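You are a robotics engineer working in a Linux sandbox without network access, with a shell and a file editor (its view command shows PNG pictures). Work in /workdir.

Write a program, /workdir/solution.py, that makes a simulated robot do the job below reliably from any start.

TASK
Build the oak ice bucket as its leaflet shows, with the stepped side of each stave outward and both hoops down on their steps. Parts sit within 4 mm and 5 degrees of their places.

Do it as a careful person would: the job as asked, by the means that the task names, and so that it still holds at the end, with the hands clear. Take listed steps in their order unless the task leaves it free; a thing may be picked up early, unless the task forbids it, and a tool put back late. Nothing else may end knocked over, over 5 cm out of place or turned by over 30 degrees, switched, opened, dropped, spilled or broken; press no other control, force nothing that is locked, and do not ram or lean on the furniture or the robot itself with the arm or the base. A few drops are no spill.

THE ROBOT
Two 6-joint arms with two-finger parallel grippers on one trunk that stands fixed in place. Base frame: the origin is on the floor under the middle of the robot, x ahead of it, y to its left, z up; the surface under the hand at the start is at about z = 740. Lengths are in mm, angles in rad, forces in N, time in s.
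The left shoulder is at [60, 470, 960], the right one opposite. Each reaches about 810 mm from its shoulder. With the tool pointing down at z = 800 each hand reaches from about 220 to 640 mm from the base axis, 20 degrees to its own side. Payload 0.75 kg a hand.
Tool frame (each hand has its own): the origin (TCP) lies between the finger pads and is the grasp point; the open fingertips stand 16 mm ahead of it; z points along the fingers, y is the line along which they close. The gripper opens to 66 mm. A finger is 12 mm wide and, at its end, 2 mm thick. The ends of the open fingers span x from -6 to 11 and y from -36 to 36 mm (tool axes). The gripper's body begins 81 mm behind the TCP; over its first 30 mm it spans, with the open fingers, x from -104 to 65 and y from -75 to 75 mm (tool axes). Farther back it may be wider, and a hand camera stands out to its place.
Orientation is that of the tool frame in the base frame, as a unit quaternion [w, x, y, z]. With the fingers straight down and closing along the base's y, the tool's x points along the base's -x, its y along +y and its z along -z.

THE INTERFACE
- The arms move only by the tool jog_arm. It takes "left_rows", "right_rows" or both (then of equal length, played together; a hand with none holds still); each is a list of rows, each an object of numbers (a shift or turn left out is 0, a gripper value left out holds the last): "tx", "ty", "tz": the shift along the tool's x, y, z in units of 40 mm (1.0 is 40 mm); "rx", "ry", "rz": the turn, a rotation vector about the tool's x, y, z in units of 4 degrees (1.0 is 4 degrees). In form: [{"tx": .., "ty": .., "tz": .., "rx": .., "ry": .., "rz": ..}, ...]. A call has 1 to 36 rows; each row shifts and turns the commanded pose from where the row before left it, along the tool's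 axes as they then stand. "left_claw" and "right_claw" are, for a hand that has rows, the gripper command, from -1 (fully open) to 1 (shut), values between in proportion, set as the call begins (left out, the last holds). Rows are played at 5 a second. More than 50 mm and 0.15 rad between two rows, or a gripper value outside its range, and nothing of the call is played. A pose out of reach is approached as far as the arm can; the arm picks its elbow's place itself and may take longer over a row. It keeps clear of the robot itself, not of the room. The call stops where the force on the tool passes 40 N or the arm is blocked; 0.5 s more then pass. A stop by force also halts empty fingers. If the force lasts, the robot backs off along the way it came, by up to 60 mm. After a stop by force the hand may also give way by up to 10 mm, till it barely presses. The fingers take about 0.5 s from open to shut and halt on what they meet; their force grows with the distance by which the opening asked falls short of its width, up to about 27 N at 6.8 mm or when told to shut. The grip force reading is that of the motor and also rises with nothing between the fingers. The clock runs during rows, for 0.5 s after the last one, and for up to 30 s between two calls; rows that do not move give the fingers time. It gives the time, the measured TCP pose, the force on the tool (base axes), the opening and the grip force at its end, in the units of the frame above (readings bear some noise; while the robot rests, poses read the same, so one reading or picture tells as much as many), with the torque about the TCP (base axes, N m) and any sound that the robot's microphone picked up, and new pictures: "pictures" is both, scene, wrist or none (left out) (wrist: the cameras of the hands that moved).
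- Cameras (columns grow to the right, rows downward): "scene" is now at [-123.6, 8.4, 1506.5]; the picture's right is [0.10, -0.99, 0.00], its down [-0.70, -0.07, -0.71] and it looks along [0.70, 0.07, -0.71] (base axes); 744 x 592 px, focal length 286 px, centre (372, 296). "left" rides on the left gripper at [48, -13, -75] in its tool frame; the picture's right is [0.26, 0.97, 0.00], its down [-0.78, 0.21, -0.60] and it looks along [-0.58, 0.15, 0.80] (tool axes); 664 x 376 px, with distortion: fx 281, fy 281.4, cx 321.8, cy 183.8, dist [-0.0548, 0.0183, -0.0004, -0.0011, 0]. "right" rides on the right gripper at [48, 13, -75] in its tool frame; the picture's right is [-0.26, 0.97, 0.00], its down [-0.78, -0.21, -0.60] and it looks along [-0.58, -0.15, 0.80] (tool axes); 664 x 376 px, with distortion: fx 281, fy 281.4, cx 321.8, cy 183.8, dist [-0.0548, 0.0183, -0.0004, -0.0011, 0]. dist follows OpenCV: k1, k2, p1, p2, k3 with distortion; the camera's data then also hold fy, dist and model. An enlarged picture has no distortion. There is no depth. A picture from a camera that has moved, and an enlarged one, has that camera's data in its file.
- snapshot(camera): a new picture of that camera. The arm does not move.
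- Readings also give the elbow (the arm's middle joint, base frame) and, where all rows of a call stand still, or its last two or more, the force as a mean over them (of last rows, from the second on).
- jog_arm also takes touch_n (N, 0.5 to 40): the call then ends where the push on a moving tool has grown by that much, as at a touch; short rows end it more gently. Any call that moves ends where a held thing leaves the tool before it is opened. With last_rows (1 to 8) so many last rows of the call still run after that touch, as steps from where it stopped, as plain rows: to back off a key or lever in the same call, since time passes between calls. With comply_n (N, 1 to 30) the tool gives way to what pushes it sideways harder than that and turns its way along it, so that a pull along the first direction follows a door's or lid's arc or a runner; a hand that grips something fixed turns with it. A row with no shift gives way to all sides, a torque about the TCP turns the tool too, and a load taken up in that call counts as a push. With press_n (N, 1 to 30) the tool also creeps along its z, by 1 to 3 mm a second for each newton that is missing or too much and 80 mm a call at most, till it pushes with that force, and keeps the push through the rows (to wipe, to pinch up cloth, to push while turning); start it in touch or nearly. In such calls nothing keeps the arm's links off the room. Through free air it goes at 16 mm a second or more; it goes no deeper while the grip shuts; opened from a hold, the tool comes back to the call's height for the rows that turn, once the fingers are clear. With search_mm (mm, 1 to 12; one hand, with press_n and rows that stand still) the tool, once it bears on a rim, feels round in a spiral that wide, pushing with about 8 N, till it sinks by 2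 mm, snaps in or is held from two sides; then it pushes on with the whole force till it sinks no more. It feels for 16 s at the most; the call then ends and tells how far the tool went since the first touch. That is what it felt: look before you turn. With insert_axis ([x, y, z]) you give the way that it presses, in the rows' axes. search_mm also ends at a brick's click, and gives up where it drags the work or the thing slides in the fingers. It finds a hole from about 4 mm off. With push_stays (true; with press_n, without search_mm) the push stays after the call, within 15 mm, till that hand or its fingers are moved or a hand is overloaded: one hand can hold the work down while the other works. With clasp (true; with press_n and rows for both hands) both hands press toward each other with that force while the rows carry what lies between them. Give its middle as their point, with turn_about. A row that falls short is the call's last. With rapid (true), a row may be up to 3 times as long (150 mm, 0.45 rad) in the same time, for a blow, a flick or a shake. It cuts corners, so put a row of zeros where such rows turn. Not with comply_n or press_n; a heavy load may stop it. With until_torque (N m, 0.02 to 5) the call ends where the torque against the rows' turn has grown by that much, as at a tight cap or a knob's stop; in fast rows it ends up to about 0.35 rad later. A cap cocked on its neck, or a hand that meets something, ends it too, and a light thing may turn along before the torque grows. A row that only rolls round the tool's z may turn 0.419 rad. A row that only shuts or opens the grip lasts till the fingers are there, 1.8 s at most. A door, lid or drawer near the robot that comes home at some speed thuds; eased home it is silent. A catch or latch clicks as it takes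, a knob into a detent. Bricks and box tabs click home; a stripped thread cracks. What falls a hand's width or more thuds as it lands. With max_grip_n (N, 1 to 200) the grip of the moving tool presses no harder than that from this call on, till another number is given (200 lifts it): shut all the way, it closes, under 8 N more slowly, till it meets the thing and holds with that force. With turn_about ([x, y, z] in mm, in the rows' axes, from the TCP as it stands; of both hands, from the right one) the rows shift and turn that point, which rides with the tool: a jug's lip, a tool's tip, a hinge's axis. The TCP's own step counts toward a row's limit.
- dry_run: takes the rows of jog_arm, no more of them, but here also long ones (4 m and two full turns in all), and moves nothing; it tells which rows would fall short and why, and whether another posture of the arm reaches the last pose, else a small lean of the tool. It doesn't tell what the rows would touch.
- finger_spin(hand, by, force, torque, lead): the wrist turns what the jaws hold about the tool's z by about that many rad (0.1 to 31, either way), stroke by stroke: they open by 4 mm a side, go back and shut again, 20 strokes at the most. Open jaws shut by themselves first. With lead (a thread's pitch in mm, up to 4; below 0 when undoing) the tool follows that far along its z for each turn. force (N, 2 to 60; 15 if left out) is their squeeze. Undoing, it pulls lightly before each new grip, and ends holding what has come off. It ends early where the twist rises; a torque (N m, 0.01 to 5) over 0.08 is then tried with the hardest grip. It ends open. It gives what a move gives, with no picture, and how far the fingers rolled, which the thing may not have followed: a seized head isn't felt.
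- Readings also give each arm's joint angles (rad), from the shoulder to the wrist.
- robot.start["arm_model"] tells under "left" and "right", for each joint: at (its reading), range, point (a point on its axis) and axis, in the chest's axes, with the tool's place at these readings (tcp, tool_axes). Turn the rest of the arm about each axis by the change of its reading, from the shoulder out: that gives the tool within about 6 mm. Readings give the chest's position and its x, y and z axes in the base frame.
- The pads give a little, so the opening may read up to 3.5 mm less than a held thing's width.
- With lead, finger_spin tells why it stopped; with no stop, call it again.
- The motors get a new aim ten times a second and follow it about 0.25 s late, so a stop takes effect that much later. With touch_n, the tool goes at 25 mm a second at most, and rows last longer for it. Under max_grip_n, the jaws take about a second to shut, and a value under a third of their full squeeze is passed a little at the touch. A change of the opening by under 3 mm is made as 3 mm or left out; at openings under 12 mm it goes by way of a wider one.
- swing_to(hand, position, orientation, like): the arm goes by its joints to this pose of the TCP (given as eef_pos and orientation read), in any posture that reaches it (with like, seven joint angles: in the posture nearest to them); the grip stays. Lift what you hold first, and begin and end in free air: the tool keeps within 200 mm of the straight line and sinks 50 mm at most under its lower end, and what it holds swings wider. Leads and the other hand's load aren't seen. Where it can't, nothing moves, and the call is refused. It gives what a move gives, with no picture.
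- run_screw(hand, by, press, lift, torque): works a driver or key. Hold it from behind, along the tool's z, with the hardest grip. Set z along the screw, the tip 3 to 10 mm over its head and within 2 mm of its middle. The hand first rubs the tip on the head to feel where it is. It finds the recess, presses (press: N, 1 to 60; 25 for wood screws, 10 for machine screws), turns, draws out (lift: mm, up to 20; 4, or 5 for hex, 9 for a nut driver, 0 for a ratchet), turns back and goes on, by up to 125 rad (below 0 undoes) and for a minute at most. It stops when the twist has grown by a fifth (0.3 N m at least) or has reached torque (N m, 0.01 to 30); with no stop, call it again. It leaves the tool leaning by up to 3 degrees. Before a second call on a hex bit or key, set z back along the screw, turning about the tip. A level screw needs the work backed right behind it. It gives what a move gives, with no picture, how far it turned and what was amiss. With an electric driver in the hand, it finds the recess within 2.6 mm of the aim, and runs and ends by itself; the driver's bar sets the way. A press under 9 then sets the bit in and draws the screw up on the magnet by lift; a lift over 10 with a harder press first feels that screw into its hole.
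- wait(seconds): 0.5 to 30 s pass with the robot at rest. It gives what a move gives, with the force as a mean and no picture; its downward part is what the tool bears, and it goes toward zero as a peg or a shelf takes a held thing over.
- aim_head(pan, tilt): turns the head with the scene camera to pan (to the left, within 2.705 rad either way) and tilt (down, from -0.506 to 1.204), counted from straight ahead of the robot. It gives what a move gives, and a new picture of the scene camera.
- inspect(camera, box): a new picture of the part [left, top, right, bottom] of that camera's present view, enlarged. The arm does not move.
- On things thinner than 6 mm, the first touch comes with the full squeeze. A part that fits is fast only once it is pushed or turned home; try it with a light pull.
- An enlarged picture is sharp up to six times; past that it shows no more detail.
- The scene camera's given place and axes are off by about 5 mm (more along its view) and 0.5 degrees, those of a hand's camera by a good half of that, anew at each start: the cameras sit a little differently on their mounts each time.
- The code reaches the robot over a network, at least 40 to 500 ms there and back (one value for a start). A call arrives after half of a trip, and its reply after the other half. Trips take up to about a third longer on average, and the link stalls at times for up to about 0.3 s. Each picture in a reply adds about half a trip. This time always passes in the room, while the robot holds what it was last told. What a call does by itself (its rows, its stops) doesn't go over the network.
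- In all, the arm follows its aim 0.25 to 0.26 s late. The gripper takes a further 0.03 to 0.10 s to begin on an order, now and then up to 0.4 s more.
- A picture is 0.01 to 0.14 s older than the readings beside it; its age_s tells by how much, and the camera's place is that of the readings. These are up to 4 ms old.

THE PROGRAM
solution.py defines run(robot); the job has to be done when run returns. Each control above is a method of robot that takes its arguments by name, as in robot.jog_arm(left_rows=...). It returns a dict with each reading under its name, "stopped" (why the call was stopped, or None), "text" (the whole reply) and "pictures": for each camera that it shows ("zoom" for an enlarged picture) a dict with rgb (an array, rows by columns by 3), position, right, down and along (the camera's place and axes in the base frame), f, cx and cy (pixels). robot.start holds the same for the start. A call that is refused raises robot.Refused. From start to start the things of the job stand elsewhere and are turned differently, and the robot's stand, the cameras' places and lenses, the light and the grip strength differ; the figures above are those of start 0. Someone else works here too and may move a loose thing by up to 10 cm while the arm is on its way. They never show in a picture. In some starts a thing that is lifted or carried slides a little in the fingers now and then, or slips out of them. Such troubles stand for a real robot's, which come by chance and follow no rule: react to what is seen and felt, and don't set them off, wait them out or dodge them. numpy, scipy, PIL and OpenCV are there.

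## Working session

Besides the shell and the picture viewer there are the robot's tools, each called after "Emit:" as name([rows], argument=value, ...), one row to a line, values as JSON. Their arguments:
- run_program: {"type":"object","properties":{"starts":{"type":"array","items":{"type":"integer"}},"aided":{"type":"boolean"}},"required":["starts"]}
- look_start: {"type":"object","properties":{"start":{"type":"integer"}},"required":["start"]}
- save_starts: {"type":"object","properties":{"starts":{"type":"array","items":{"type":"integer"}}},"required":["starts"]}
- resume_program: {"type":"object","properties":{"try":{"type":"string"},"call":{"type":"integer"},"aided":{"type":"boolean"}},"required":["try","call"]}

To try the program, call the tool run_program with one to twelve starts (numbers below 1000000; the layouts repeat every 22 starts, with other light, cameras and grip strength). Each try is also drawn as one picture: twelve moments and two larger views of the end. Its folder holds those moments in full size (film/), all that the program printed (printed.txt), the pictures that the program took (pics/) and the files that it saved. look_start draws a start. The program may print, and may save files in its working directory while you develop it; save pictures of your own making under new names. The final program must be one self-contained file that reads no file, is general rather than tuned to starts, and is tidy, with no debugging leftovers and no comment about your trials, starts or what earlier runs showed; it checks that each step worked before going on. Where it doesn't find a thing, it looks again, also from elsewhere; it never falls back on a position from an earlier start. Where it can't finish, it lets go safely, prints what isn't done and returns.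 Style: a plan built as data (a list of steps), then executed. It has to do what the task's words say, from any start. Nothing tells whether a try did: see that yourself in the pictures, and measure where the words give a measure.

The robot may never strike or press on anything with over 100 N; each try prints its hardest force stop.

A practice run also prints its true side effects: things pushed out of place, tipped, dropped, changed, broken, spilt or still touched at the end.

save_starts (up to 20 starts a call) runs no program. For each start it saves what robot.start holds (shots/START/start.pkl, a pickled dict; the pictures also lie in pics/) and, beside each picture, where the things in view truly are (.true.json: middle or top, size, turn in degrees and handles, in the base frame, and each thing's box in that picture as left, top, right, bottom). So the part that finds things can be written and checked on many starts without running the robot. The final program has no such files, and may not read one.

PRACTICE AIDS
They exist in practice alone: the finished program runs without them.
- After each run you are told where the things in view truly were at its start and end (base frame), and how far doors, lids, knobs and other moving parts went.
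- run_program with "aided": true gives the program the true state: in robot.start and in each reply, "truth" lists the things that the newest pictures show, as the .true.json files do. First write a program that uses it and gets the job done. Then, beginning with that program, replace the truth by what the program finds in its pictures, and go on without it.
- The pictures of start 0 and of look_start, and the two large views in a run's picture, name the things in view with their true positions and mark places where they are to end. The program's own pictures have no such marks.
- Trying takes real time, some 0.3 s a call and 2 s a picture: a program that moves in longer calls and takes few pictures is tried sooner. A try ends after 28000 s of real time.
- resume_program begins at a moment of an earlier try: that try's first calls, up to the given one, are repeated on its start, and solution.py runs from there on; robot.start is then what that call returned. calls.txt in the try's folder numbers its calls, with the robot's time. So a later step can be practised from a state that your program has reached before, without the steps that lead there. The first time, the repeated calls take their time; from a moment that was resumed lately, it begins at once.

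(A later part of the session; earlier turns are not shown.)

```bash
cd /workdir; cat src/p40_robot.py src/p45_calibration.py
```

```text
from p35_staves import *
# -------------------------------------------------------------- the robot

DOWN = np.diag([-1.0, 1.0, -1.0])
OPEN = 66.0


class Trouble(Exception):
    """A step did not go as planned."""


class NoWay(Trouble):
    """An arm finds no free way to a place."""


def finger_hulls(width, margin=0.0):
    """The two fingers in the tool frame, at this opening."""
    m = margin
    finger = np.r_[corners((-4 - m, 8 + m), (-m, 2 + m), (16 + m,)),
                   corners((-22 - m, 21 + m), (-m, 29 + m), (-48, -81))] + [0, width / 2, 0]
    return [finger, finger * [1, -1, 1]]


def body_hulls(side):
    """The hand without its fingers, in the tool frame: rail, cameras and wrist."""
    return [corners((-22, 22), (-64, 64), (-106, -78)),
            corners((-106, -22), (-23, 23), (-142, -90)),
            corners((22, 66), (-13 * side - 14, -13 * side + 14), (-104, -68)),
            corners((-32, 32), (-32, 32), (-225, -106))]


def strain(q):
    """How near a posture is to the arm's limits and to where it loses precision; 0 is easy."""
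    margin = np.minimum(q - JOINT_LOW, JOINT_HIGH - q).min()
    terms = [(q[2] - 2.3) / 0.45, (0.75 - q[2]) / 0.35, (0.35 - abs(q[4])) / 0.25, (0.35 - margin) / 0.25,
             (abs(q[3]) - 1.6) / 0.8]
    return sum(max(0, term) ** 2 for term in terms)


class Arm:
    """One arm: its calibration, its friction, where it is and was told to be, and its load.

    `load` is the shape in its fingers, and `held` that shape's pose in the tool frame.
    """

    def __init__(self, name, start):
        self.name, self.side = name, SIDE[name]
        self.read(start)
        self.offset = np.zeros(6)
        self.given_mount = inv(forward(self.side, self.reading)) @ given_pose(start["pictures"][name])
        self.mount = self.given_mount
        self.command = forward(self.side, self.reading)
        self.goal = self.reading.copy()
        self.trend = np.zeros(6)
        self.bias = np.zeros(6)
        self.load, self.held = None, None
        self.lag = np.radians([0.1, 0.9, 0.4, 0.3, 0.3, 0.35])
        self.sag = np.radians([0, -0.3, -0.1, 0, 0, 0])

    def read(self, reply):
        self.reading = np.delete(np.array(reply[self.name + "_joint angles"], float), 2)
        self.width = reply[self.name + "_grip_width"]
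        self.force = np.array(reply[self.name + "_force"])

    @property
    def joints(self):
        return self.reading + self.offset

    @property
    def pose(self):
        return forward(self.side, self.joints)

    def claw(self, opening):
        return {self.name + "_claw": float(np.clip(1 - 2 * opening / OPEN, -1, 1))}

    def hulls(self, margin=0.0):
        """The hand and its load, in the tool frame."""
        load = self.load.placed(self.held) if self.load else []
        return finger_hulls(self.width, margin) + body_hulls(self.side) + load

    def placed(self):
        """The hand, its load, the upper arm and the forearm, as they stand."""
        tool, points, _ = chain(self.side, self.joints)
        knuckle = corners(*[(-32, 32)] * 3)
        return ([apply(tool, hull) for hull in self.hulls(1.5)]
                + [np.r_[knuckle + points[n], knuckle + points[n + 1]] for n in (1, 2)])

    def points(self):
        return surface(self.placed(), 20)

    def camera_pose(self, reading, given):
        """The true pose of the hand camera; its given pose is finer than the joint readings."""
        fine = inv(forward(self.side, reading) @ self.given_mount) @ given
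        return forward(self.side, reading + self.offset) @ self.mount @ fine

    def solve(self, T, like=None):
        return nearest_posture(self.side, T, self.goal if like is None else like)

    def easiest(self, T):
        return min(postures(self.side, T), key=strain, default=None)

    def line(self, q, T, step=12.0):
        """Joint angles along the straight way from q (left out) to the tool pose T, or None."""
        way = [q]
        for P in between(forward(self.side, q), T, step):
            way.append(self.solve(P, way[-1]))
            if way[-1] is None or np.abs(way[-1] - way[-2]).max() > 0.5:
                return None
        return way[1:]

    def lead(self, q):
        """The commanded pose that brings the joints from the last goal to q, against their friction."""
        self.trend = np.clip(self.trend + (q - self.goal) / 0.002, -1, 1)
        self.goal = q
        extra = self.bias + self.lag * self.trend + self.sag * gravity_torque(self.side, q)
        return forward(self.side, q - self.offset + extra)

    def tool_for_view(self, eye, target, down):
        """The tool pose that shows the target above the fingers, seen from the eye."""
        z = unit(target - eye)
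        y = unit(down - z * (z @ down))
        return frame(np.array([np.cross(y, z), y, z]).T @ rot_x(-0.28), eye) @ inv(self.mount)


def row(A, B):
    """The row from pose A toward pose B, rounded as the robot takes it, and the pose it leads to."""
    step = inv(A) @ B
    values = np.r_[step[:3, 3] / 40, rotvec(step[:3, :3]) / np.radians(4)].round(2)
    return (dict(zip(("tx", "ty", "tz", "rx", "ry", "rz"), values.tolist())),
            A @ frame(rot(values[3:] * np.radians(4)), values[:3] * 40))


def joint_way(side, start, end, step=32.0):
    """Joint angles from start (left out) to end, in steps that suit one row each."""
    count = max(1, int(np.ceil(np.abs(end - start).max() / 0.17)))
    while True:
        way = np.linspace(start, end, count + 1)
        poses = [forward(side, q) for q in way]
        worst = max(max(norm(d[:3]) / step, norm(d[3:]) / 0.11)
                    for d in itertools.starmap(difference, itertools.pairwise(poses)))
        if worst <= 1:
            return list(way[1:])
        count = int(np.ceil(count * worst))


class Rig:
    """The robot, moved and read in true coordinates."""

    def __init__(self, robot):
        self.robot = robot
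        self.reply = robot.start
        self.arms = {name: Arm(name, robot.start) for name in SIDE}
        self.left, self.right = self.arms.values()
        self.pictures = dict(robot.start["pictures"])
        self.head_error = np.eye(4)

    def call(self, control, **arguments):
        self.reply = getattr(self.robot, control)(**arguments)
        for arm in self.arms.values():
            arm.read(self.reply)
        for arm in self.arms.values():
            gone = "left the tool" in str(self.reply["stopped"]) and arm.width < 2.5
            if arm.load and (gone or arm.load in (STAVE, LID.shape) and arm.width < 1.5):
                arm.load = None
                self.resync(arm)
                raise Trouble(f"what the {arm.name} hand held has slipped out")
        return self.reply

    def send(self, commands, settle=2, **options):
        """Plays commanded poses, one list for each arm; gives the reason for a stop, if any."""
        ways = {arm: [P for A, B in itertools.pairwise([arm.command] + poses) for P in between(A, B, 48, 0.145)]
                for arm, poses in commands.items()}
        length = max(map(len, ways.values())) + settle
        for first in range(0, length, 36):
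            rows = {arm.name + "_rows": [] for arm in ways}
            for arm, way in ways.items():
                for n in range(first, min(first + 36, length)):
                    values, arm.command = row(arm.command, way[min(n, len(way) - 1)])
                    rows[arm.name + "_rows"].append(values)
            if self.call("jog_arm", **rows, **options)["stopped"]:
                for arm in ways:
                    self.resync(arm)
                return self.reply["stopped"]
        return None

    def resync(self, arm):
        """After a stop the robot has set its command to where the tool got."""
        arm.goal = arm.joints
        arm.command = forward(arm.side, arm.reading)

    def swing(self, arm, T, like):
        """Commands a nearby pose outright, in the posture with about these joint readings."""
        x, y, z, w = Rotation.from_matrix(T[:3, :3]).as_quat().tolist()
        stopped = self.call("swing_to", hand=arm.name, position=T[:3, 3].tolist(), orientation=[w, x, y, z],
                            like=np.insert(like, 2, 0).tolist())["stopped"]
        arm.command = T
        if stopped:
            self.resync(arm)
        return stopped

    def anchor(self, arm, q):
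        """Ends the drift that rows gather."""
        with contextlib.suppress(self.robot.Refused):
            self.swing(arm, arm.lead(q), q - arm.offset)

    def follow(self, ways, **options):
        return self.send({arm: [arm.lead(q) for q in way] for arm, way in ways.items()}, **options)

    def straight(self, arm, T, step=12.0, **options):
        way = arm.line(arm.goal, T, step)
        if way is None:
            raise Trouble("a straight move leaves the arm's reach")
        return self.follow({arm: way}, **options)

    def approach(self, arm, T, back, stages=(24, 8, 0), **options):
        """Goes to T against the direction `back`; each stage makes up for what the last fell short."""
        for distance in stages:
            arm.bias += np.clip(0.8 * (arm.goal - arm.joints), -0.02, 0.02)
            stopped = self.straight(arm, shift(*back * distance) @ T, 4 + distance / 2, **options)
            if stopped:
                return stopped
        return None

    def other(self, arm):
        return self.right if arm is self.left else self.left

    def route(self, arm, goal, cloud, floor):
        """The joint angles along a way to the goal that keeps clear of the points and over the floor."""
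        body, other = Body(arm.hulls()), cKDTree(self.other(arm).points())
        cloud = np.float32(np.r_[cloud, other.data])

        def room(q):
            T, joints, _ = chain(arm.side, q)
            forearm = other.query(np.linspace(joints[2], joints[3], 6))[0].min() - 36
            return min(body.gap(T, cloud), body.height(T) - floor, forearm)

        def raised(q, angle):
            return np.clip(q + np.array([0, -1, 0.3, 0, 0.5, 0]) * angle, JOINT_LOW, JOINT_HIGH)

        def lifted(q, height):
            T = shift(z=height) @ forward(arm.side, q)
            return (arm.line(q, T, 25) or [raised(q, height / 450)])[-1]

        home = arm.solve(frame(DOWN, (350, 330 * arm.side, 1100)))
        vias = [[]] + [[lifted(arm.goal, a), lifted(goal, b)]
                       for a, b in itertools.product((0, 70, 160), repeat=2)][1:]
        vias += [[lifted(arm.goal, a), home, lifted(goal, a)] for a in (0, 70, 160)]
        needed = min(20, room(arm.goal) - 2, room(goal) - 2)
        best, least = None, np.inf
        for via in vias:
            way = [q for a, b in itertools.pairwise([arm.goal] + via + [goal]) for q in joint_way(arm.side, a, b)]
            if len(way) < least:
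                rooms = np.array([room(q) for q in way + [(a + b) / 2 for a, b in itertools.pairwise(way)]])
                cost = len(way) + 0.5 * np.square(1 - rooms / 50).sum() + 10 * max(0, needed - rooms.min())
                if rooms.min() > min(needed, 4) and cost < least:
                    best, least = way, cost
        if best is None:
            raise NoWay(f"the {arm.name} arm finds no free way")
        return best

    def travel(self, arm, goal, cloud, floor=TABLE_Z, opening=None):
        if goal is None:
            raise Trouble(f"a place is out of the {arm.name} arm's reach")
        if opening is None and np.abs(goal - arm.goal).max() < 0.002:
            return
        way = self.route(arm, goal, cloud, floor)
        arm.bias = np.zeros(6)
        if self.follow({arm: way}, settle=1, **({} if opening is None else arm.claw(opening))):
            raise Trouble(f"the {arm.name} arm was stopped on its way: {self.reply['stopped']}")
        self.anchor(arm, goal)

    def grip(self, arm, opening, settle=4):
        """Opens or shuts the fingers; a stop halts them, so they are then told once more."""
        for _ in range(2):
            if not self.send({arm: [arm.command]}, settle, **arm.claw(opening)):
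                return

    def back_off(self, arm, way):
        """Shifts the hand from where it truly is, as far along the way as it reaches."""
        arm.goal, arm.bias = arm.joints, np.zeros(6)
        for share in (1, 0.6, 0.3):
            line = arm.line(arm.goal, shift(*share * way) @ arm.pose, 8)
            if line:
                return self.follow({arm: line}, settle=1)
        return None

    def turn_head(self, pan, tilt):
        self.pictures["scene"] = self.call("aim_head", pan=float(pan), tilt=float(tilt))["pictures"]["scene"]

    def camera(self, name):
        """The named camera as it stands, with its whole field."""
        picture = self.pictures[name]
        if name == "scene":
            return Camera(picture, given_pose(picture) @ self.head_error)
        return Camera(picture, self.arms[name].pose @ self.arms[name].mount)

    def look(self, name, points, hiders=()):
        """An enlarged view that takes in these points, with the robot and the hiders left out."""
        camera = self.camera(name)
        hiders = list(hiders)
        for arm in self.arms.values():
            hulls = arm.placed()
            hiders += hulls[:2] if arm.name == name else hulls[:6] + hulls[-2:]
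        size = np.array([camera.width, camera.height])
        pixels = np.clip(camera.project(points), 0, size)
        half = size / 2 * np.clip((np.ptp(pixels, axis=0) / size).max(), 1 / 6, 1)
        middle = np.clip((pixels.min(0) + pixels.max(0)) / 2, half, size - half)
        box = np.rint(np.r_[middle - half, middle + half]).astype(int).tolist()
        picture = self.robot.inspect(camera=name, box=box)["pictures"]["zoom"]
        if name == "scene":
            return View(picture, given_pose(picture) @ self.head_error, hiders)
        arm = self.arms[name]
        return View(picture, arm.camera_pose(arm.reading, given_pose(picture)), hiders)
from p40_robot import *
# -------------------------------------------------------------- calibration

CLEAR_Z = 885.0
CLEAR_X = 660.0


def wall(x, staves=()):
    """Keeps the hands from the leaflet, which leans back behind the work and behind any of these staves."""
    y, z = np.mgrid[-400:400:20, 0:400:20].reshape(2, -1)
    for S in staves:
        x = np.maximum(x, apply(S, STAVE_POINTS)[:, 0].max() + 25 - np.maximum(0, np.abs(y - S[1, 3]) - 90))
    return np.float32(np.c_[x + 0.2 * z, y, TABLE_Z + z])


def viewpoints(arm, target, eyes, cloud, floor):
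    """Easy postures in free air from which the hand's camera sees the target."""
    body, found = Body(arm.hulls()), []
    for eye, roll in itertools.product(eyes, np.arange(8) * np.pi / 4):
        T = arm.tool_for_view(eye, target, rot_z(roll)[0])
        q = arm.easiest(T)
        if q is not None and strain(q) < 0.7 and T[0, 3] > 230:
            if min(body.height(T) - floor, body.gap(T, cloud)) > 30:
                found.append(q)
    return found


def telling_postures(arm, target, count):
    """Postures that between them show every error of the arm, in an order that keeps ways short."""
    rng = np.random.default_rng(1)
    eyes = target + unit(rng.normal(size=(90, 3)) * [0.7, 0.7, 0] + UP) * rng.uniform(230, 380, (90, 1))
    options, chosen, known = [], [], np.eye(15)
    for q in viewpoints(arm, target, eyes, wall(CLEAR_X - 30), CLEAR_Z):
        T, points, axes = chain(arm.side, q)
        R, lever = T[:3, :3], target - (T @ arm.mount)[:3, 3]
        J = np.c_[0.125 * np.r_[np.cross(axes, target - points).T, 100 * axes.T], 6 * np.r_[R, 0 * R],
                  0.0125 * np.r_[np.cross(R.T, lever).T, 100 * R], 50 * np.eye(6)[:, [0, 1, 5]]]
        options.append((q, J.T @ J))
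    while options and len(chosen) < count:
        q, news = options.pop(np.argmax([np.linalg.slogdet(known + news)[1] for _, news in options]))
        known = known + news
        chosen.append(q)
    tour = [arm.goal]
    while chosen:
        tour.append(chosen.pop(np.argmin([np.abs(q - tour[-1]).max() for q in chosen])))
    return tour[1:]


def calibrate(sightings, guess):
    """Finds joint offsets and camera mounts from sightings of the bottom; gives its pose and the misfit.

    A sighting is (arm, joint reading, given camera pose, the bottom's pose in the camera).
    """
    arms = list(dict.fromkeys(arm for arm, *_ in sightings))
    for arm in arms:
        arm.given_mount = mean_pose([inv(forward(arm.side, reading)) @ given
                                     for owner, reading, given, _ in sightings if owner is arm])
    prior = np.r_[np.tile([0.03, 0.01, 0.01, 0.06, 0.06, 0.06, 2.5, 2.5, 2.5, 0.005, 0.005, 0.005], len(arms)),
                  30, 30, 0.5, 0.001, 0.001, 1]

    def misfits(x):
        for n, arm in enumerate(arms):
            arm.offset = x[12 * n:12 * n + 6].copy()
            arm.mount = nudge(arm.given_mount, x[12 * n + 6:12 * n + 12])
        bottom = nudge(guess, x[-6:])
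        errors = np.array([difference(bottom, arm.camera_pose(reading, given) @ seen)
                           for arm, reading, given, seen in sightings])
        errors[:, 5] = (errors[:, 5] + np.pi / SLOTS) % (2 * np.pi / SLOTS) - np.pi / SLOTS
        return errors / [0.4, 0.4, 0.4, 0.005, 0.005, 0.003]

    x = adjust(misfits, prior, (100, 20, 6, 3, 3, 3))
    return nudge(guess, x[-6:]), np.abs(misfits(x)).max(1)
```

```bash
cd /workdir; cat src/p50_grips.py src/p55_bench.py
```

```text
from p45_calibration import *
# ----------------------------------------------------------- choosing grips

RAKE_COST = 9.0
TAKING = 36


@dataclass
class Grip:
    """A tool pose to close the fingers at, and how to come and go; with `pull`, they only rake that way."""
    cost: float
    arm: Arm
    pose: np.ndarray
    opening: float
    width: float = 8.0
    lift: np.ndarray = None
    pull: np.ndarray = None

    def back(self, distance):
        return self.pose @ shift(z=-distance)


@functools.cache
def hand(side, opening):
    return Body(finger_hulls(opening) + body_hulls(side))


def near(cloud, point, radius):
    return cloud[norm(cloud - np.float32(point)) < radius]


def effort(arm, poses):
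    """The worst strain at these tool poses; infinite if one is out of reach."""
    found = [arm.easiest(T) for T in poses]
    return np.inf if any(q is None for q in found) else max(map(strain, found))


def face_grip(point, angle, side):
    """Fingers on a stave's faces at this point, from the top turned by `angle` toward x.

    The hand's camera is on that side of the stave's x.
    """
    return frame(rot_y(angle) @ DOWN @ rot_z(0 if side < 0 else np.pi), point) @ shift(-2, 0, -8)


def top_grip(side, lean):
    return face_grip((0, -0.5, STAVE_HALF - 18), side * lean, side)


# Grips for holding a stave between two hand-overs, the better kinds first: tenon end, flank, top.
PASSING_GRIPS = [[face_grip((0, 2.5, -39), np.pi + angle, side) for angle in (0, 0.6, -0.6) for side in (1, -1)],
                 [face_grip((0, 1, -4), angle, side) for angle in (1.4, -1.4) for side in (1, -1)],
                 [top_grip(side, 0) for side in (1, -1)]]


def pinch_table():
    """Ways to pinch a stave by its sides (axis 0) or its faces (axis 1), cheapest first, as columns."""
    sections = [(0, 0, 0, -55, 17.5), (1, 0, 0, -55, 6.5)]
    for along in (0, -12, 12, -24, 24, -39, 44):
        radius = next(r for r, z in STAVE_PROFILE[1::2] if along < z)
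        back = STAVE_BACK * np.cos(STAVE_WEDGE) - SLOT_RING
        edge, crown = radius * np.cos(STAVE_WEDGE) - SLOT_RING, radius - SLOT_RING
        sections += [(0, 0, (back + edge) / 2, along, 2 * radius * np.sin(STAVE_WEDGE)),
                     (1, 0, (back + crown) / 2, along, crown - back)]
    ways = itertools.product((0, 0.22, -0.22, 0.45, -0.45), (0, 0.45, -0.45),
                             (0, 0.25, -0.25, 0.5, -0.5, 0.65, -0.65, 0.8, -0.8), (0, np.pi), (10, 6, 3.5, 2, 0.5))
    table = np.array([section + way for section, way in itertools.product(sections, ways)])
    axis, _, _, along, _, roll, yaw, tilt, _, depth = table.T
    cost = (((along + 4) / 35) ** 2 + 2.5 * np.abs(roll) + 7 * np.abs(yaw) + tilt ** 2
            + (1 + 2 * axis) * np.interp(depth, (0.5, 3.5, 10), (1.3, 0.4, 0)))
    return np.c_[cost, table][np.argsort(cost)].T


PINCHES = pinch_table()


def floor_under(S):
    """The table's height by a stave; it is as far off as the stave seems to sink in."""
    return np.clip(STAVE_BODY.height(S), TABLE_Z - 2.5, TABLE_Z)


def stave_holds(arm, S):
    """Tool poses within the arm's reach that pinch a stave at S, as (cost, pose, width)."""
    cost, axis, *centre, width, roll, yaw, tilt, flip, depth = PINCHES
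    closing = S[:3, axis.astype(int)]
    slope = np.arcsin(np.clip(closing[2], -1, 1)) + roll
    T = np.tile(np.eye(4), (len(cost), 1, 1))
    T[:, :3, :3] = (Rotation.from_euler("ZXY", np.c_[heading(closing) - np.pi / 2 + yaw, slope, tilt + np.pi])
                    * Rotation.from_rotvec(np.outer(flip, UP))).as_matrix()
    depth = depth + width / 2 * np.abs(np.sin(roll))
    T[:, :3, 3] = apply(S, np.transpose(centre)) - 2 * T[:, :3, 0] + (depth - 16)[:, None] * T[:, :3, 2]
    fine = ((np.abs(slope) < 0.8) & (hand(arm.side, 36).height(T) > floor_under(S) + 0.3)
            & (norm(T[:, :3, 3] - HAND * T[:, :3, 2] - shoulder(arm.side)) < 598))
    return zip(cost[fine], T[fine], width[fine])


def lift_way(arm, S):
    """Out of the rack's groove for a stave that stands; else up, and a little toward the arm."""
    if S[2, 2] > 0.97:
        return S[:3, 2]
    return unit(UP + 0.2 * unit((shoulder(arm.side) - S[:3, 3]) * [1, 1, 0]))


def pick_grip(arm, S, cloud, wished=(), shunned=(), limit=np.inf):
    """The cheapest grip on the stave at S that has room among the points, or None.

    `wished` are further (cost, pose, width) to choose from; `shunned` are tool poses that failed.
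    """
    close, around = near(cloud, S[:3, 3], 110), near(cloud, S[:3, 3], 330)
    around = around[around[:, 2] > S[2, 3] + 15]
    both = np.r_[close, np.float32(apply(S, STAVE_POINTS))]
    lift = lift_way(arm, S)
    covered = 4.0 * (min(STAVE_BODY.gap(shift(*lift * h) @ S, close, 1) for h in (8, 18, 32)) < -1.5)
    best = None
    for cost, T, width in sorted([*wished, *stave_holds(arm, S)], key=lambda hold: hold[0]):
        cost += covered
        if cost >= limit:
            break
        cost += effort(arm, [T])
        cost += sum(2.0 for P in shunned if norm(T[:3, 3] - P[:3, 3]) < 15 and T[:3, 1] @ P[:3, 1] > 0.9)
        if cost >= limit or hand(arm.side, round(width)).gap(T, close, 1) < -0.5:
            continue
        cost += 0.5 * effort(arm, [T @ shift(z=-60), shift(*lift * 35) @ T])
        for spare in (16, 9) if width > 20 else (28, 14):
            body = hand(arm.side, round(width + spare))
            if cost >= limit or body.height(T) < floor_under(S) or body.gap(T, both, 1) < -0.3:
                continue
            fingers = min(body.gap(T @ shift(z=-back), both, 6) for back in (3, 12, 25))
            rest = min(body.gap(T @ shift(z=-back), around, 12) for back in (0, 30, 60))
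            total = cost + 0.12 * (6 - fingers) ** 2 + 0.01 * (12 - rest) ** 2
            if min(fingers, rest) > 0.3 and total < limit:
                best, limit = Grip(total, arm, T, round(width + spare), width, lift), total
    return best


def fingertips_at(point, tilt, flip, depth=0.0):
    """The tool pose whose fingers close along y and end this far past the point."""
    return frame(rot_y(tilt) @ DOWN @ rot_z(flip), point) @ shift(-2, 0, depth - 16)


def rake_poses(S, way, opening):
    """Tool poses with the fingertips behind a lying stave that is to go this way, as (cost, pose), cheapest first."""
    points = apply(S, STAVE_POINTS)
    foot = frame(rot_z(heading(way)), (*S[:2, 3], points[:, 2].min()))
    behind = apply(inv(foot), points)[:, 0].min()
    options = itertools.product((0, 15, -15, 30, -30) if opening > 20 else (0,), (8, 14, 22), (2, 4.5),
                                np.arange(-4, 5) * 0.2, (0, 0.2, -0.2, 0.45, -0.45), (0, np.pi))
    return sorted(((abs(offset) / 20 + gap / 20 + height / 5 + tilt ** 2 + abs(roll) * opening / 6,
                    foot @ frame(rot_x(roll), (behind - gap, offset, height + abs(roll) * opening / 2 + 3 * abs(tilt)))
                    @ fingertips_at((0, 0, 0), tilt, flip)) for offset, gap, height, tilt, roll, flip in options),
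                  key=lambda option: option[0])


def pick_rake(arms, S, cloud, shunned=(), limit=np.inf):
    """The cheapest way to rake a lying stave to where it can be gripped, or None."""
    cloud, best = near(cloud, S[:3, 3], 450), None
    both = np.r_[cloud, np.float32(apply(S, STAVE_POINTS))]
    along = unit(S[:3, 2] * [1, 1, 0])
    for sense, (way, opening) in itertools.product((1, -1), ((along, 10), (np.cross(UP, along), 40))):
        way, ends = sense * way, []
        for distance in range(10, 181, 10):
            there = shift(*way * distance) @ S
            if STAVE_BODY.gap(shift(z=2) @ there, cloud, 1) < -2.5 or there[0, 3] < 300:
                break
            if distance % 30 == 0:
                ends += [(grip.cost + distance / 60, distance) for arm in arms
                         if (grip := pick_grip(arm, there, cloud, limit=7))]
        if not ends:
            continue
        gripping, distance = min(ends)
        pull = way * (distance + 14)
        for arm, (cost, T) in itertools.product(arms, rake_poses(S, way, opening)):
            body, ahead = hand(arm.side, opening), [shift(*pull * share) @ T for share in np.linspace(0, 1, 8)]
            cost += RAKE_COST + gripping / 2 + 2 * sum(alike(T, P, 15, 0.3) for P in shunned)
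            if cost < limit and body.height(T) > TABLE_Z:
                cost += effort(arm, [T, T @ shift(z=-60), ahead[-1]])
                if (cost < limit and min(body.gap(T @ shift(z=-back), both, 3) for back in (0, 12, 30, 60)) > 1
                        and min(body.gap(P, cloud, 3) for P in ahead) > 0.5):
                    best, limit = Grip(cost, arm, T, opening, pull=pull), cost
    return best


def free_sides(slot, filled):
    """The sides of a slot, as signs of a stave's x, where no stave stands yet."""
    return [side for side in (1, -1) if (slot - side) % SLOTS not in filled]


def slot_entry(home, free):
    """Where a stave waits before it goes to its seat: over it, and clear of its neighbours."""
    return home @ shift(8 * sum(free), 0 if len(free) == 2 else 22, 45)


def seating_cost(arm, bottom, slot, filled, G):
    """How hard it is to seat a stave that the arm holds by the grip G."""
    home, free = seat(bottom, slot), free_sides(slot, filled)
    lean = np.arccos(np.clip(-G[2, 2], -1, 1))
    camera = apply(G, arm.mount[:3, 3])
    if abs(G[1, 1]) < 0.97 or lean > 0.85 or apply(G, [0, 0, 8])[2] < 25 or abs(camera[0]) < 35:
        return np.inf
    spare = shift(*12 * unit((home[:3, 3] - shoulder(arm.side)) * [1, 1, 0]))
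    cost = effort(arm, [P @ G for P in (shift(z=-6) @ home, spare @ shift(z=40) @ home, slot_entry(home, free))])
    cost += (lean / 0.5) ** 2
    cost += 3 * (camera[0] * free[0] < 0) if len(free) == 1 else 0
    cost += 0 if free else 2 * (1 + home[0, 1])
    if cost < np.inf and len(free) < 2:
        beside = [apply(inv(home) @ seat(bottom, slot - side), STAVE_POINTS) for side in (1, -1) if side not in free]
        if hand(arm.side, 20).gap(G, np.float32(np.concatenate(beside)), 2) < 1:
            return np.inf
    return cost


class SlotOrder:
    """The ways to fill the bottom's slots, each next to the last, and what they cost."""

    def __init__(self, arms, bottom):
        self.arms, self.bottom = arms, bottom
        self.grips = functools.cache(self._grips)
        self.remaining = functools.cache(self._remaining)

    @staticmethod
    def of(rig, bench):
        """The bench's order of slots, worked out anew if the bucket has moved."""
        if bench.order is None or not alike(bench.order.bottom, bench.bottom, 5, 0.05):
            bench.order = SlotOrder(list(rig.arms.values()), bench.bottom)
        return bench.order

    @staticmethod
    def next_slots(filled):
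        return [slot for slot in range(SLOTS)
                if slot not in filled and (not filled or len(free_sides(slot, filled)) < 2)]

    def _grips(self, slot, free):
        beside = {(slot - side) % SLOTS for side in (1, -1) if side not in free}
        grips = itertools.product(self.arms, free or (1, -1), (0, 0.15, 0.3, 0.45, 0.6, 0.75))
        costs = [(seating_cost(arm, self.bottom, slot, beside, top_grip(side, lean)), arm, top_grip(side, lean))
                 for arm, side, lean in grips]
        return [entry for entry in costs if entry[0] < np.inf]

    def options(self, filled):
        """Each way to seat the next stave, as (cost with all that follows, arm, slot, grip)."""
        return [(cost + self.remaining(filled | {slot}), arm, slot, G) for slot in self.next_slots(filled)
                for cost, arm, G in self.grips(slot, tuple(free_sides(slot, filled)))]

    def _remaining(self, filled):
        if len(filled) == SLOTS:
            return 0.0
        return min([1e3 + self.remaining(filled | {self.next_slots(filled)[0]})]
                   + [cost + 0.8 * (arm.name == "left") for cost, arm, *_ in self.options(filled)])


def fits_beside(giver, taker, G, room=4):
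    """Whether the taker can come to the grip G on the giver's stave, and the giver leave again."""
    T = giver.held @ G
    theirs = surface(finger_hulls(giver.width + 16) + finger_hulls(giver.width) + body_hulls(giver.side), 8)
    ways = [T @ shift(z=-back) for back in (0, 20, 50)] + [shift(z=back) @ T for back in (20, 50)]
    return min(hand(taker.side, TAKING).gap(P, theirs, 10) for P in ways) > room


TURNS = Rotation.random(700, random_state=0).as_matrix()
SHUFFLER = np.random.default_rng(0)


def meetings(giver, taker, grips, spots, onward):
    """Postures of both arms for handing a stave over, as (cost, giver's, taker's, grip), cheapest first.

    Spots are (cost, point); `onward` is where the taker goes next.
    """
    found = []
    for G, (extra, spot) in itertools.product(grips, spots):
        poses = np.tile(shift(*spot), (len(TURNS), 1, 1))
        poses[:, :3, :3] = TURNS
        tools = {giver: poses @ inv(giver.held), taker: poses @ G}
        likely = np.ones(len(TURNS), bool)
        for arm, T in tools.items():
            wrists = T[:, :3, 3] - HAND * T[:, :3, 2]
            likely &= (norm(wrists - shoulder(arm.side)) < 590) & (wrists[:, 2] > 930) & (wrists[:, 1] * arm.side > -30)
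        found += [(extra, tools[giver][n], tools[taker][n], G) for n in np.nonzero(likely)[0]]
    costed = []
    for n in SHUFFLER.permutation(len(found))[:1500]:
        extra, giving, taking, G = found[n]
        p, q = giver.easiest(giving), taker.easiest(taking)
        if p is not None and q is not None:
            travel = np.abs(p - giver.goal).max() + np.abs(q - onward).max() + SHUFFLER.random()
            costed.append((extra + 2 * (strain(p) + strain(q)) + 0.4 * travel, p, q, G))
    return sorted(costed, key=lambda entry: entry[0])
from p50_grips import *
# ---------------------------------------------------- keeping track of things

BOTTOM_POINTS = surface(BOTTOM.hulls, 5.0)
CLOSE = (3, 3, 3, 0.01, 0.01, 0.015)
HEAD_AIMS = [(0.1, 0.8), (-0.15, 0.75), (0.35, 0.85)]
SIDE_VIEWS = [(-0.2, 0, 1), (-0.3, -0.7, 1), (-0.6, 0.3, 1)]


class Bench:
    """Where the things on the table are, as last seen."""

    def __init__(self):
        self.bottom = None
        self.rack = None
        self.filled = frozenset()
        self.mounted = []
        self.rounds = {}
        self.staves = []
        self.misses = []
        self.failed_grips = []
        self.surveys = 0
        self.front = np.inf
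        self.order = None

    def bucket(self, but=None):
        """The bucket as far as it is built, but for one slot's stave, about the bottom's origin."""
        return Assembly([(BOTTOM, np.eye(4), 1.0)]
                        + [(STAVE, seat(np.eye(4), slot), 0.3) for slot in self.filled - {but}]
                        + [(part.shape, shift(z=part.place), 0.5) for part in self.mounted])

    def besides_bucket(self, views):
        bucket = self.bucket()
        return [view.besides(bucket, self.bottom) for view in views]

    def bucket_points(self):
        points = [BOTTOM_POINTS] + [apply(seat(np.eye(4), slot), STAVE_POINTS) for slot in self.filled]
        return apply(self.bottom, np.concatenate(points + [part.points + part.place * UP for part in self.mounted]))

    def furnishings(self, but=None):
        """Points on the rack and on the round parts that wait on the tray."""
        points = [apply(self.rounds[part.name], part.points) for part in ROUNDS
                  if part.name in self.rounds and part is not but]
        return np.float32(np.concatenate(points + [apply(self.rack, RACK_POINTS)]))

    def cloud(self, but=None):
        """Points on everything but one loose stave or round part."""
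        points = [apply(S, STAVE_POINTS) for S, _ in self.staves if S is not but]
        back = wall(CLEAR_X, [S for S, _ in self.staves])
        return np.float32(np.concatenate(points + [self.furnishings(but), self.bucket_points(), back]))

    def doubt(self, S, points):
        """What it costs to go for a stave that was seen with this score."""
        return max(0, 330 - points) / 30 + 4 * np.sqrt(sum(norm(S[:3, 3] - spot) < 30 for spot in self.misses))

    def forget(self, S):
        self.staves = [stave for stave in self.staves if stave[0] is not S]


def parked(arm):
    return arm.easiest(frame(DOWN, (300, 540 * arm.side, 1100)))


def vantage(arm, target, way, distance, cloud):
    """A posture from which the hand's camera sees the target from about this way and distance."""
    rng = np.random.default_rng(0)
    for spread in (0.1, 0.2, 0.35, 0.6):
        eyes = target + distance * unit(unit(way) + rng.normal(size=(10, 3)) * spread)
        found = viewpoints(arm, target, eyes, cloud, CLEAR_Z)
        if found:
            return min(found, key=lambda q: np.abs(q - parked(arm)).max())
    return parked(arm)


def survey_spot(bench):
    """Where to look for staves: about the surest one, or else over the table in turn."""
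    likely = [S[:3, 3] for S, points in sorted(bench.staves, key=lambda stave: bench.doubt(*stave))
              if bench.doubt(S, points) < 5]
    if likely:
        return np.r_[np.mean(near(np.array(likely), likely[0], 220), 0)[:2], TABLE_Z + 20]
    rack, bucket = bench.rack[:2, 3], bench.bottom[:2, 3]
    spots = [rack, rack + (-110, 90), rack + (70, -170), bucket, rack + (70, 130), rack + (-120, -100),
             bucket + (60, -170)]
    return np.r_[spots[bench.surveys % len(spots)], TABLE_Z + 20]


def overlook(arm, spot):
    return vantage(arm, spot, (0, 0.8, 1), 410, wall(CLEAR_X - 30))


def rest(rig, bench, arm):
    """Takes an arm out of the other's way; if it can, the left one waits where it overlooks the staves."""
    aside = arm.side * bench.bottom[1, 3] + 240
    goal = overlook(arm, survey_spot(bench)) if arm.name == "left" and len(bench.filled) < SLOTS else None
    if goal is None or forward(arm.side, goal)[1, 3] < aside:
        goal = arm.easiest(frame(DOWN, (310, max(330, aside) * arm.side, 1040)))
    rig.travel(arm, goal, bench.cloud(), TABLE_Z + 40)


def clear_hands(rig, bench):
    """Takes both arms to rest; one that finds the other in its way goes after it."""
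    for arm in rig.arms.values():
        with contextlib.suppress(NoWay):
            rest(rig, bench, arm)
    for arm in rig.arms.values():
        rest(rig, bench, arm)


def wide_look(rig, arm, spot):
    across = rig.camera(arm.name).pose[:3, 0]
    return rig.look(arm.name, [spot - 280 * across, spot + 280 * across])


def survey(rig, bench):
    """Finds the rack and the loose staves, from the head and from two places of the left hand."""
    arm, spot = rig.left, survey_spot(bench)
    rig.travel(arm, overlook(arm, spot), bench.cloud(), TABLE_Z + 40)
    views = [rig.look("scene", drum(spot, 270, TABLE_Z, TABLE_Z + 60)), wide_look(rig, arm, spot)]
    way = SIDE_VIEWS[bench.surveys % len(SIDE_VIEWS)]
    rig.travel(arm, vantage(arm, spot, way, 400, wall(CLEAR_X - 30)), bench.cloud(), CLEAR_Z)
    views.append(wide_look(rig, arm, spot))
    bench.surveys += 1
    if norm(spot - bench.rack[:3, 3]) < 170:
        bench.rack = find_rack(views, bench.rack)
    views = bench.besides_bucket([view.besides(RACK, bench.rack) for view in views])
    found = find_staves(views, lambda points: norm(points - spot) < 330,
                        np.float32(np.r_[bench.furnishings(), bench.bucket_points()]), [S for S, _ in bench.staves])
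    found = [(S, points) for S, points in found if norm(S[:3, 3] - spot) < 400]
    bench.staves = found + [(S, min(points, 250)) for S, points in bench.staves
                            if points > 200 and norm(S[:3, 3] - spot) > 200
                            and all(norm((S - P)[:3, 3]) > 30 for P, _ in found)]


def bucket_in(view, bench, hulls=(), spread=2.0):
    """The bucket's pose in a view, close to where it is known to be, and the share of it that shows."""
    bucket = bench.bucket()
    view = view.behind(bucket.placed(bench.bottom) + list(hulls))
    T, _ = fit([view], bucket, bench.bottom, np.array([1, 1, 1, 0, 0, 0.006]) * spread, 8, 1, CLOSE)
    return T, support([view], bucket, T)


def find_bucket(rig, bench):
    """Follows the bucket, should it have been pushed or moved."""
    bucket = bench.bucket()
    for radius in (110, 230):
        view = rig.look("scene", drum(bench.bottom[:3, 3], radius, TABLE_Z, TABLE_Z + 140))
        guess = bench.bottom
        if radius > 110:
            x, y, z = guess[:3, 3]
            grid = itertools.product(np.arange(-140, 141, 5), np.arange(-140, 141, 5), np.radians([-10, 0, 10]))
            poses = np.array([frame(rot_z(yaw) @ guess[:3, :3], (x + dx, y + dy, z)) for dx, dy, yaw in grid])
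            guess = search([view], BOTTOM, poses, LEVEL)
            poses = np.array([guess @ frame(rot_z(yaw)) for yaw in np.radians(range(0, 360, 6))])
            guess = search([view], bucket, poses, LEVEL, 20)
        view = view.behind(bucket.placed(guess))
        T, _ = fit([view], bucket, guess, [3, 3, 0, 0, 0, 0.03], 12, 1, LEVEL)
        if support([view], bucket, T) > 0.35:
            bench.bottom = T
            view = view.besides(bucket, T)
            bench.filled |= {slot for slot in SlotOrder.next_slots(bench.filled)
                             if support([view.behind(STAVE.placed(seat(T, slot)))], STAVE, seat(T, slot)) > 0.52}
            return
    raise Trouble("the bucket is not to be seen")


def aligned_views(rig, bench, arm, points, cameras=("scene",)):
    """The hand's view and those of other cameras, each set right by the bucket in it; and the tool's pose."""
    load = arm.load.placed(arm.pose @ arm.held) if arm.load else []
    points = np.r_[points, drum(bench.bottom[:3, 3], 78, TABLE_Z + 10, bench.bottom[2, 3])]
    views, tool = [], arm.pose
    for name in (arm.name, *cameras):
        view = rig.look(name, points)
        T, share = bucket_in(view, bench, load)
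        if share > 0.33:
            views.append(view.moved(bench.bottom @ inv(T)))
            if name == arm.name:
                tool = views[0].pose @ inv(arm.mount)
    if not views:
        raise Trouble("the bucket is not where it was")
    return views, tool


# ------------------------------------------------------------ getting ready

def learn_arms(rig, bench):
    """Shows the bottom to both hand cameras from many postures, which tells where the hands truly are."""
    for arm in rig.arms.values():
        arm.offset = np.zeros(6)
        rig.anchor(arm, arm.joints)
    rig.follow({arm: joint_way(arm.side, arm.goal, parked(arm)) for arm in rig.arms.values()})
    for aim in HEAD_AIMS:
        rig.turn_head(*aim)
        rough, _ = find_bottom(rig.look("scene", drum((490, 10), 260, TABLE_Z, TABLE_Z + 30)))
        if rough is not None:
            scene = rig.look("scene", drum(rough[:3, 3], 100, TABLE_Z, TABLE_Z + 30))
            seen, points = find_bottom(scene)
            if points > 400:
                break
    else:
        raise Trouble("the bucket's bottom is not to be seen")
    guess = frame(rot_z(heading(seen[:, 0])), (*seen[:2, 3], TABLE_Z + BOTTOM_HEIGHT))
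    sightings = []
    for arm in rig.arms.values():
        for q in telling_postures(arm, guess[:3, 3], 8):
            rig.travel(arm, q, wall(CLEAR_X - 30), CLEAR_Z)
            view = rig.look(arm.name, drum(guess[:3, 3], 105, TABLE_Z, TABLE_Z + 50))
            T, points = find_bottom(view)
            if points > 600:
                sightings.append((arm, arm.reading, view.given, inv(view.pose) @ T))
        rig.travel(arm, parked(arm), wall(CLEAR_X - 30), CLEAR_Z)
        if sum(owner is arm for owner, *_ in sightings) < 5:
            raise Trouble(f"the {arm.name} hand's camera saw the bottom too seldom")
    bench.bottom, misfits = calibrate(sightings, guess)
    for arm in rig.arms.values():
        arm.goal = arm.goal + arm.offset
    if np.sort(misfits)[-3] > 8:
        raise Trouble("the pictures of the bottom do not agree")
    slots = np.round((heading(bench.bottom[:, 0]) - heading(seen[:, 0])) * SLOTS / (2 * np.pi))
    seen = seen @ frame(rot_z(slots * 2 * np.pi / SLOTS))
    rig.head_error = inv(scene.given) @ bench.bottom @ inv(seen) @ scene.pose


def find_parts(rig, bench):
    """Finds the rack, the staves, the hoops, the liner and the lid."""
    x, y, _ = bench.bottom[:3, 3]
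    bench.rack = find_rack([rig.look("scene", drum((510, 270), 280, TABLE_Z, TABLE_Z + 60))])
    for radius in (300, 240, 380):
        missing = [part for part in ROUNDS if part.name not in bench.rounds]
        if missing:
            view = rig.look("scene", drum((480, y - 290), radius, TABLE_Z, TABLE_Z + 60))
            bench.rounds.update({name: T for name, (T, _) in find_rounds(view, missing).items()})
    bench.front = min([x] + [T[0, 3] for T in bench.rounds.values()])
    survey(rig, bench)
    if len(bench.staves) < SLOTS:
        survey(rig, bench)
```

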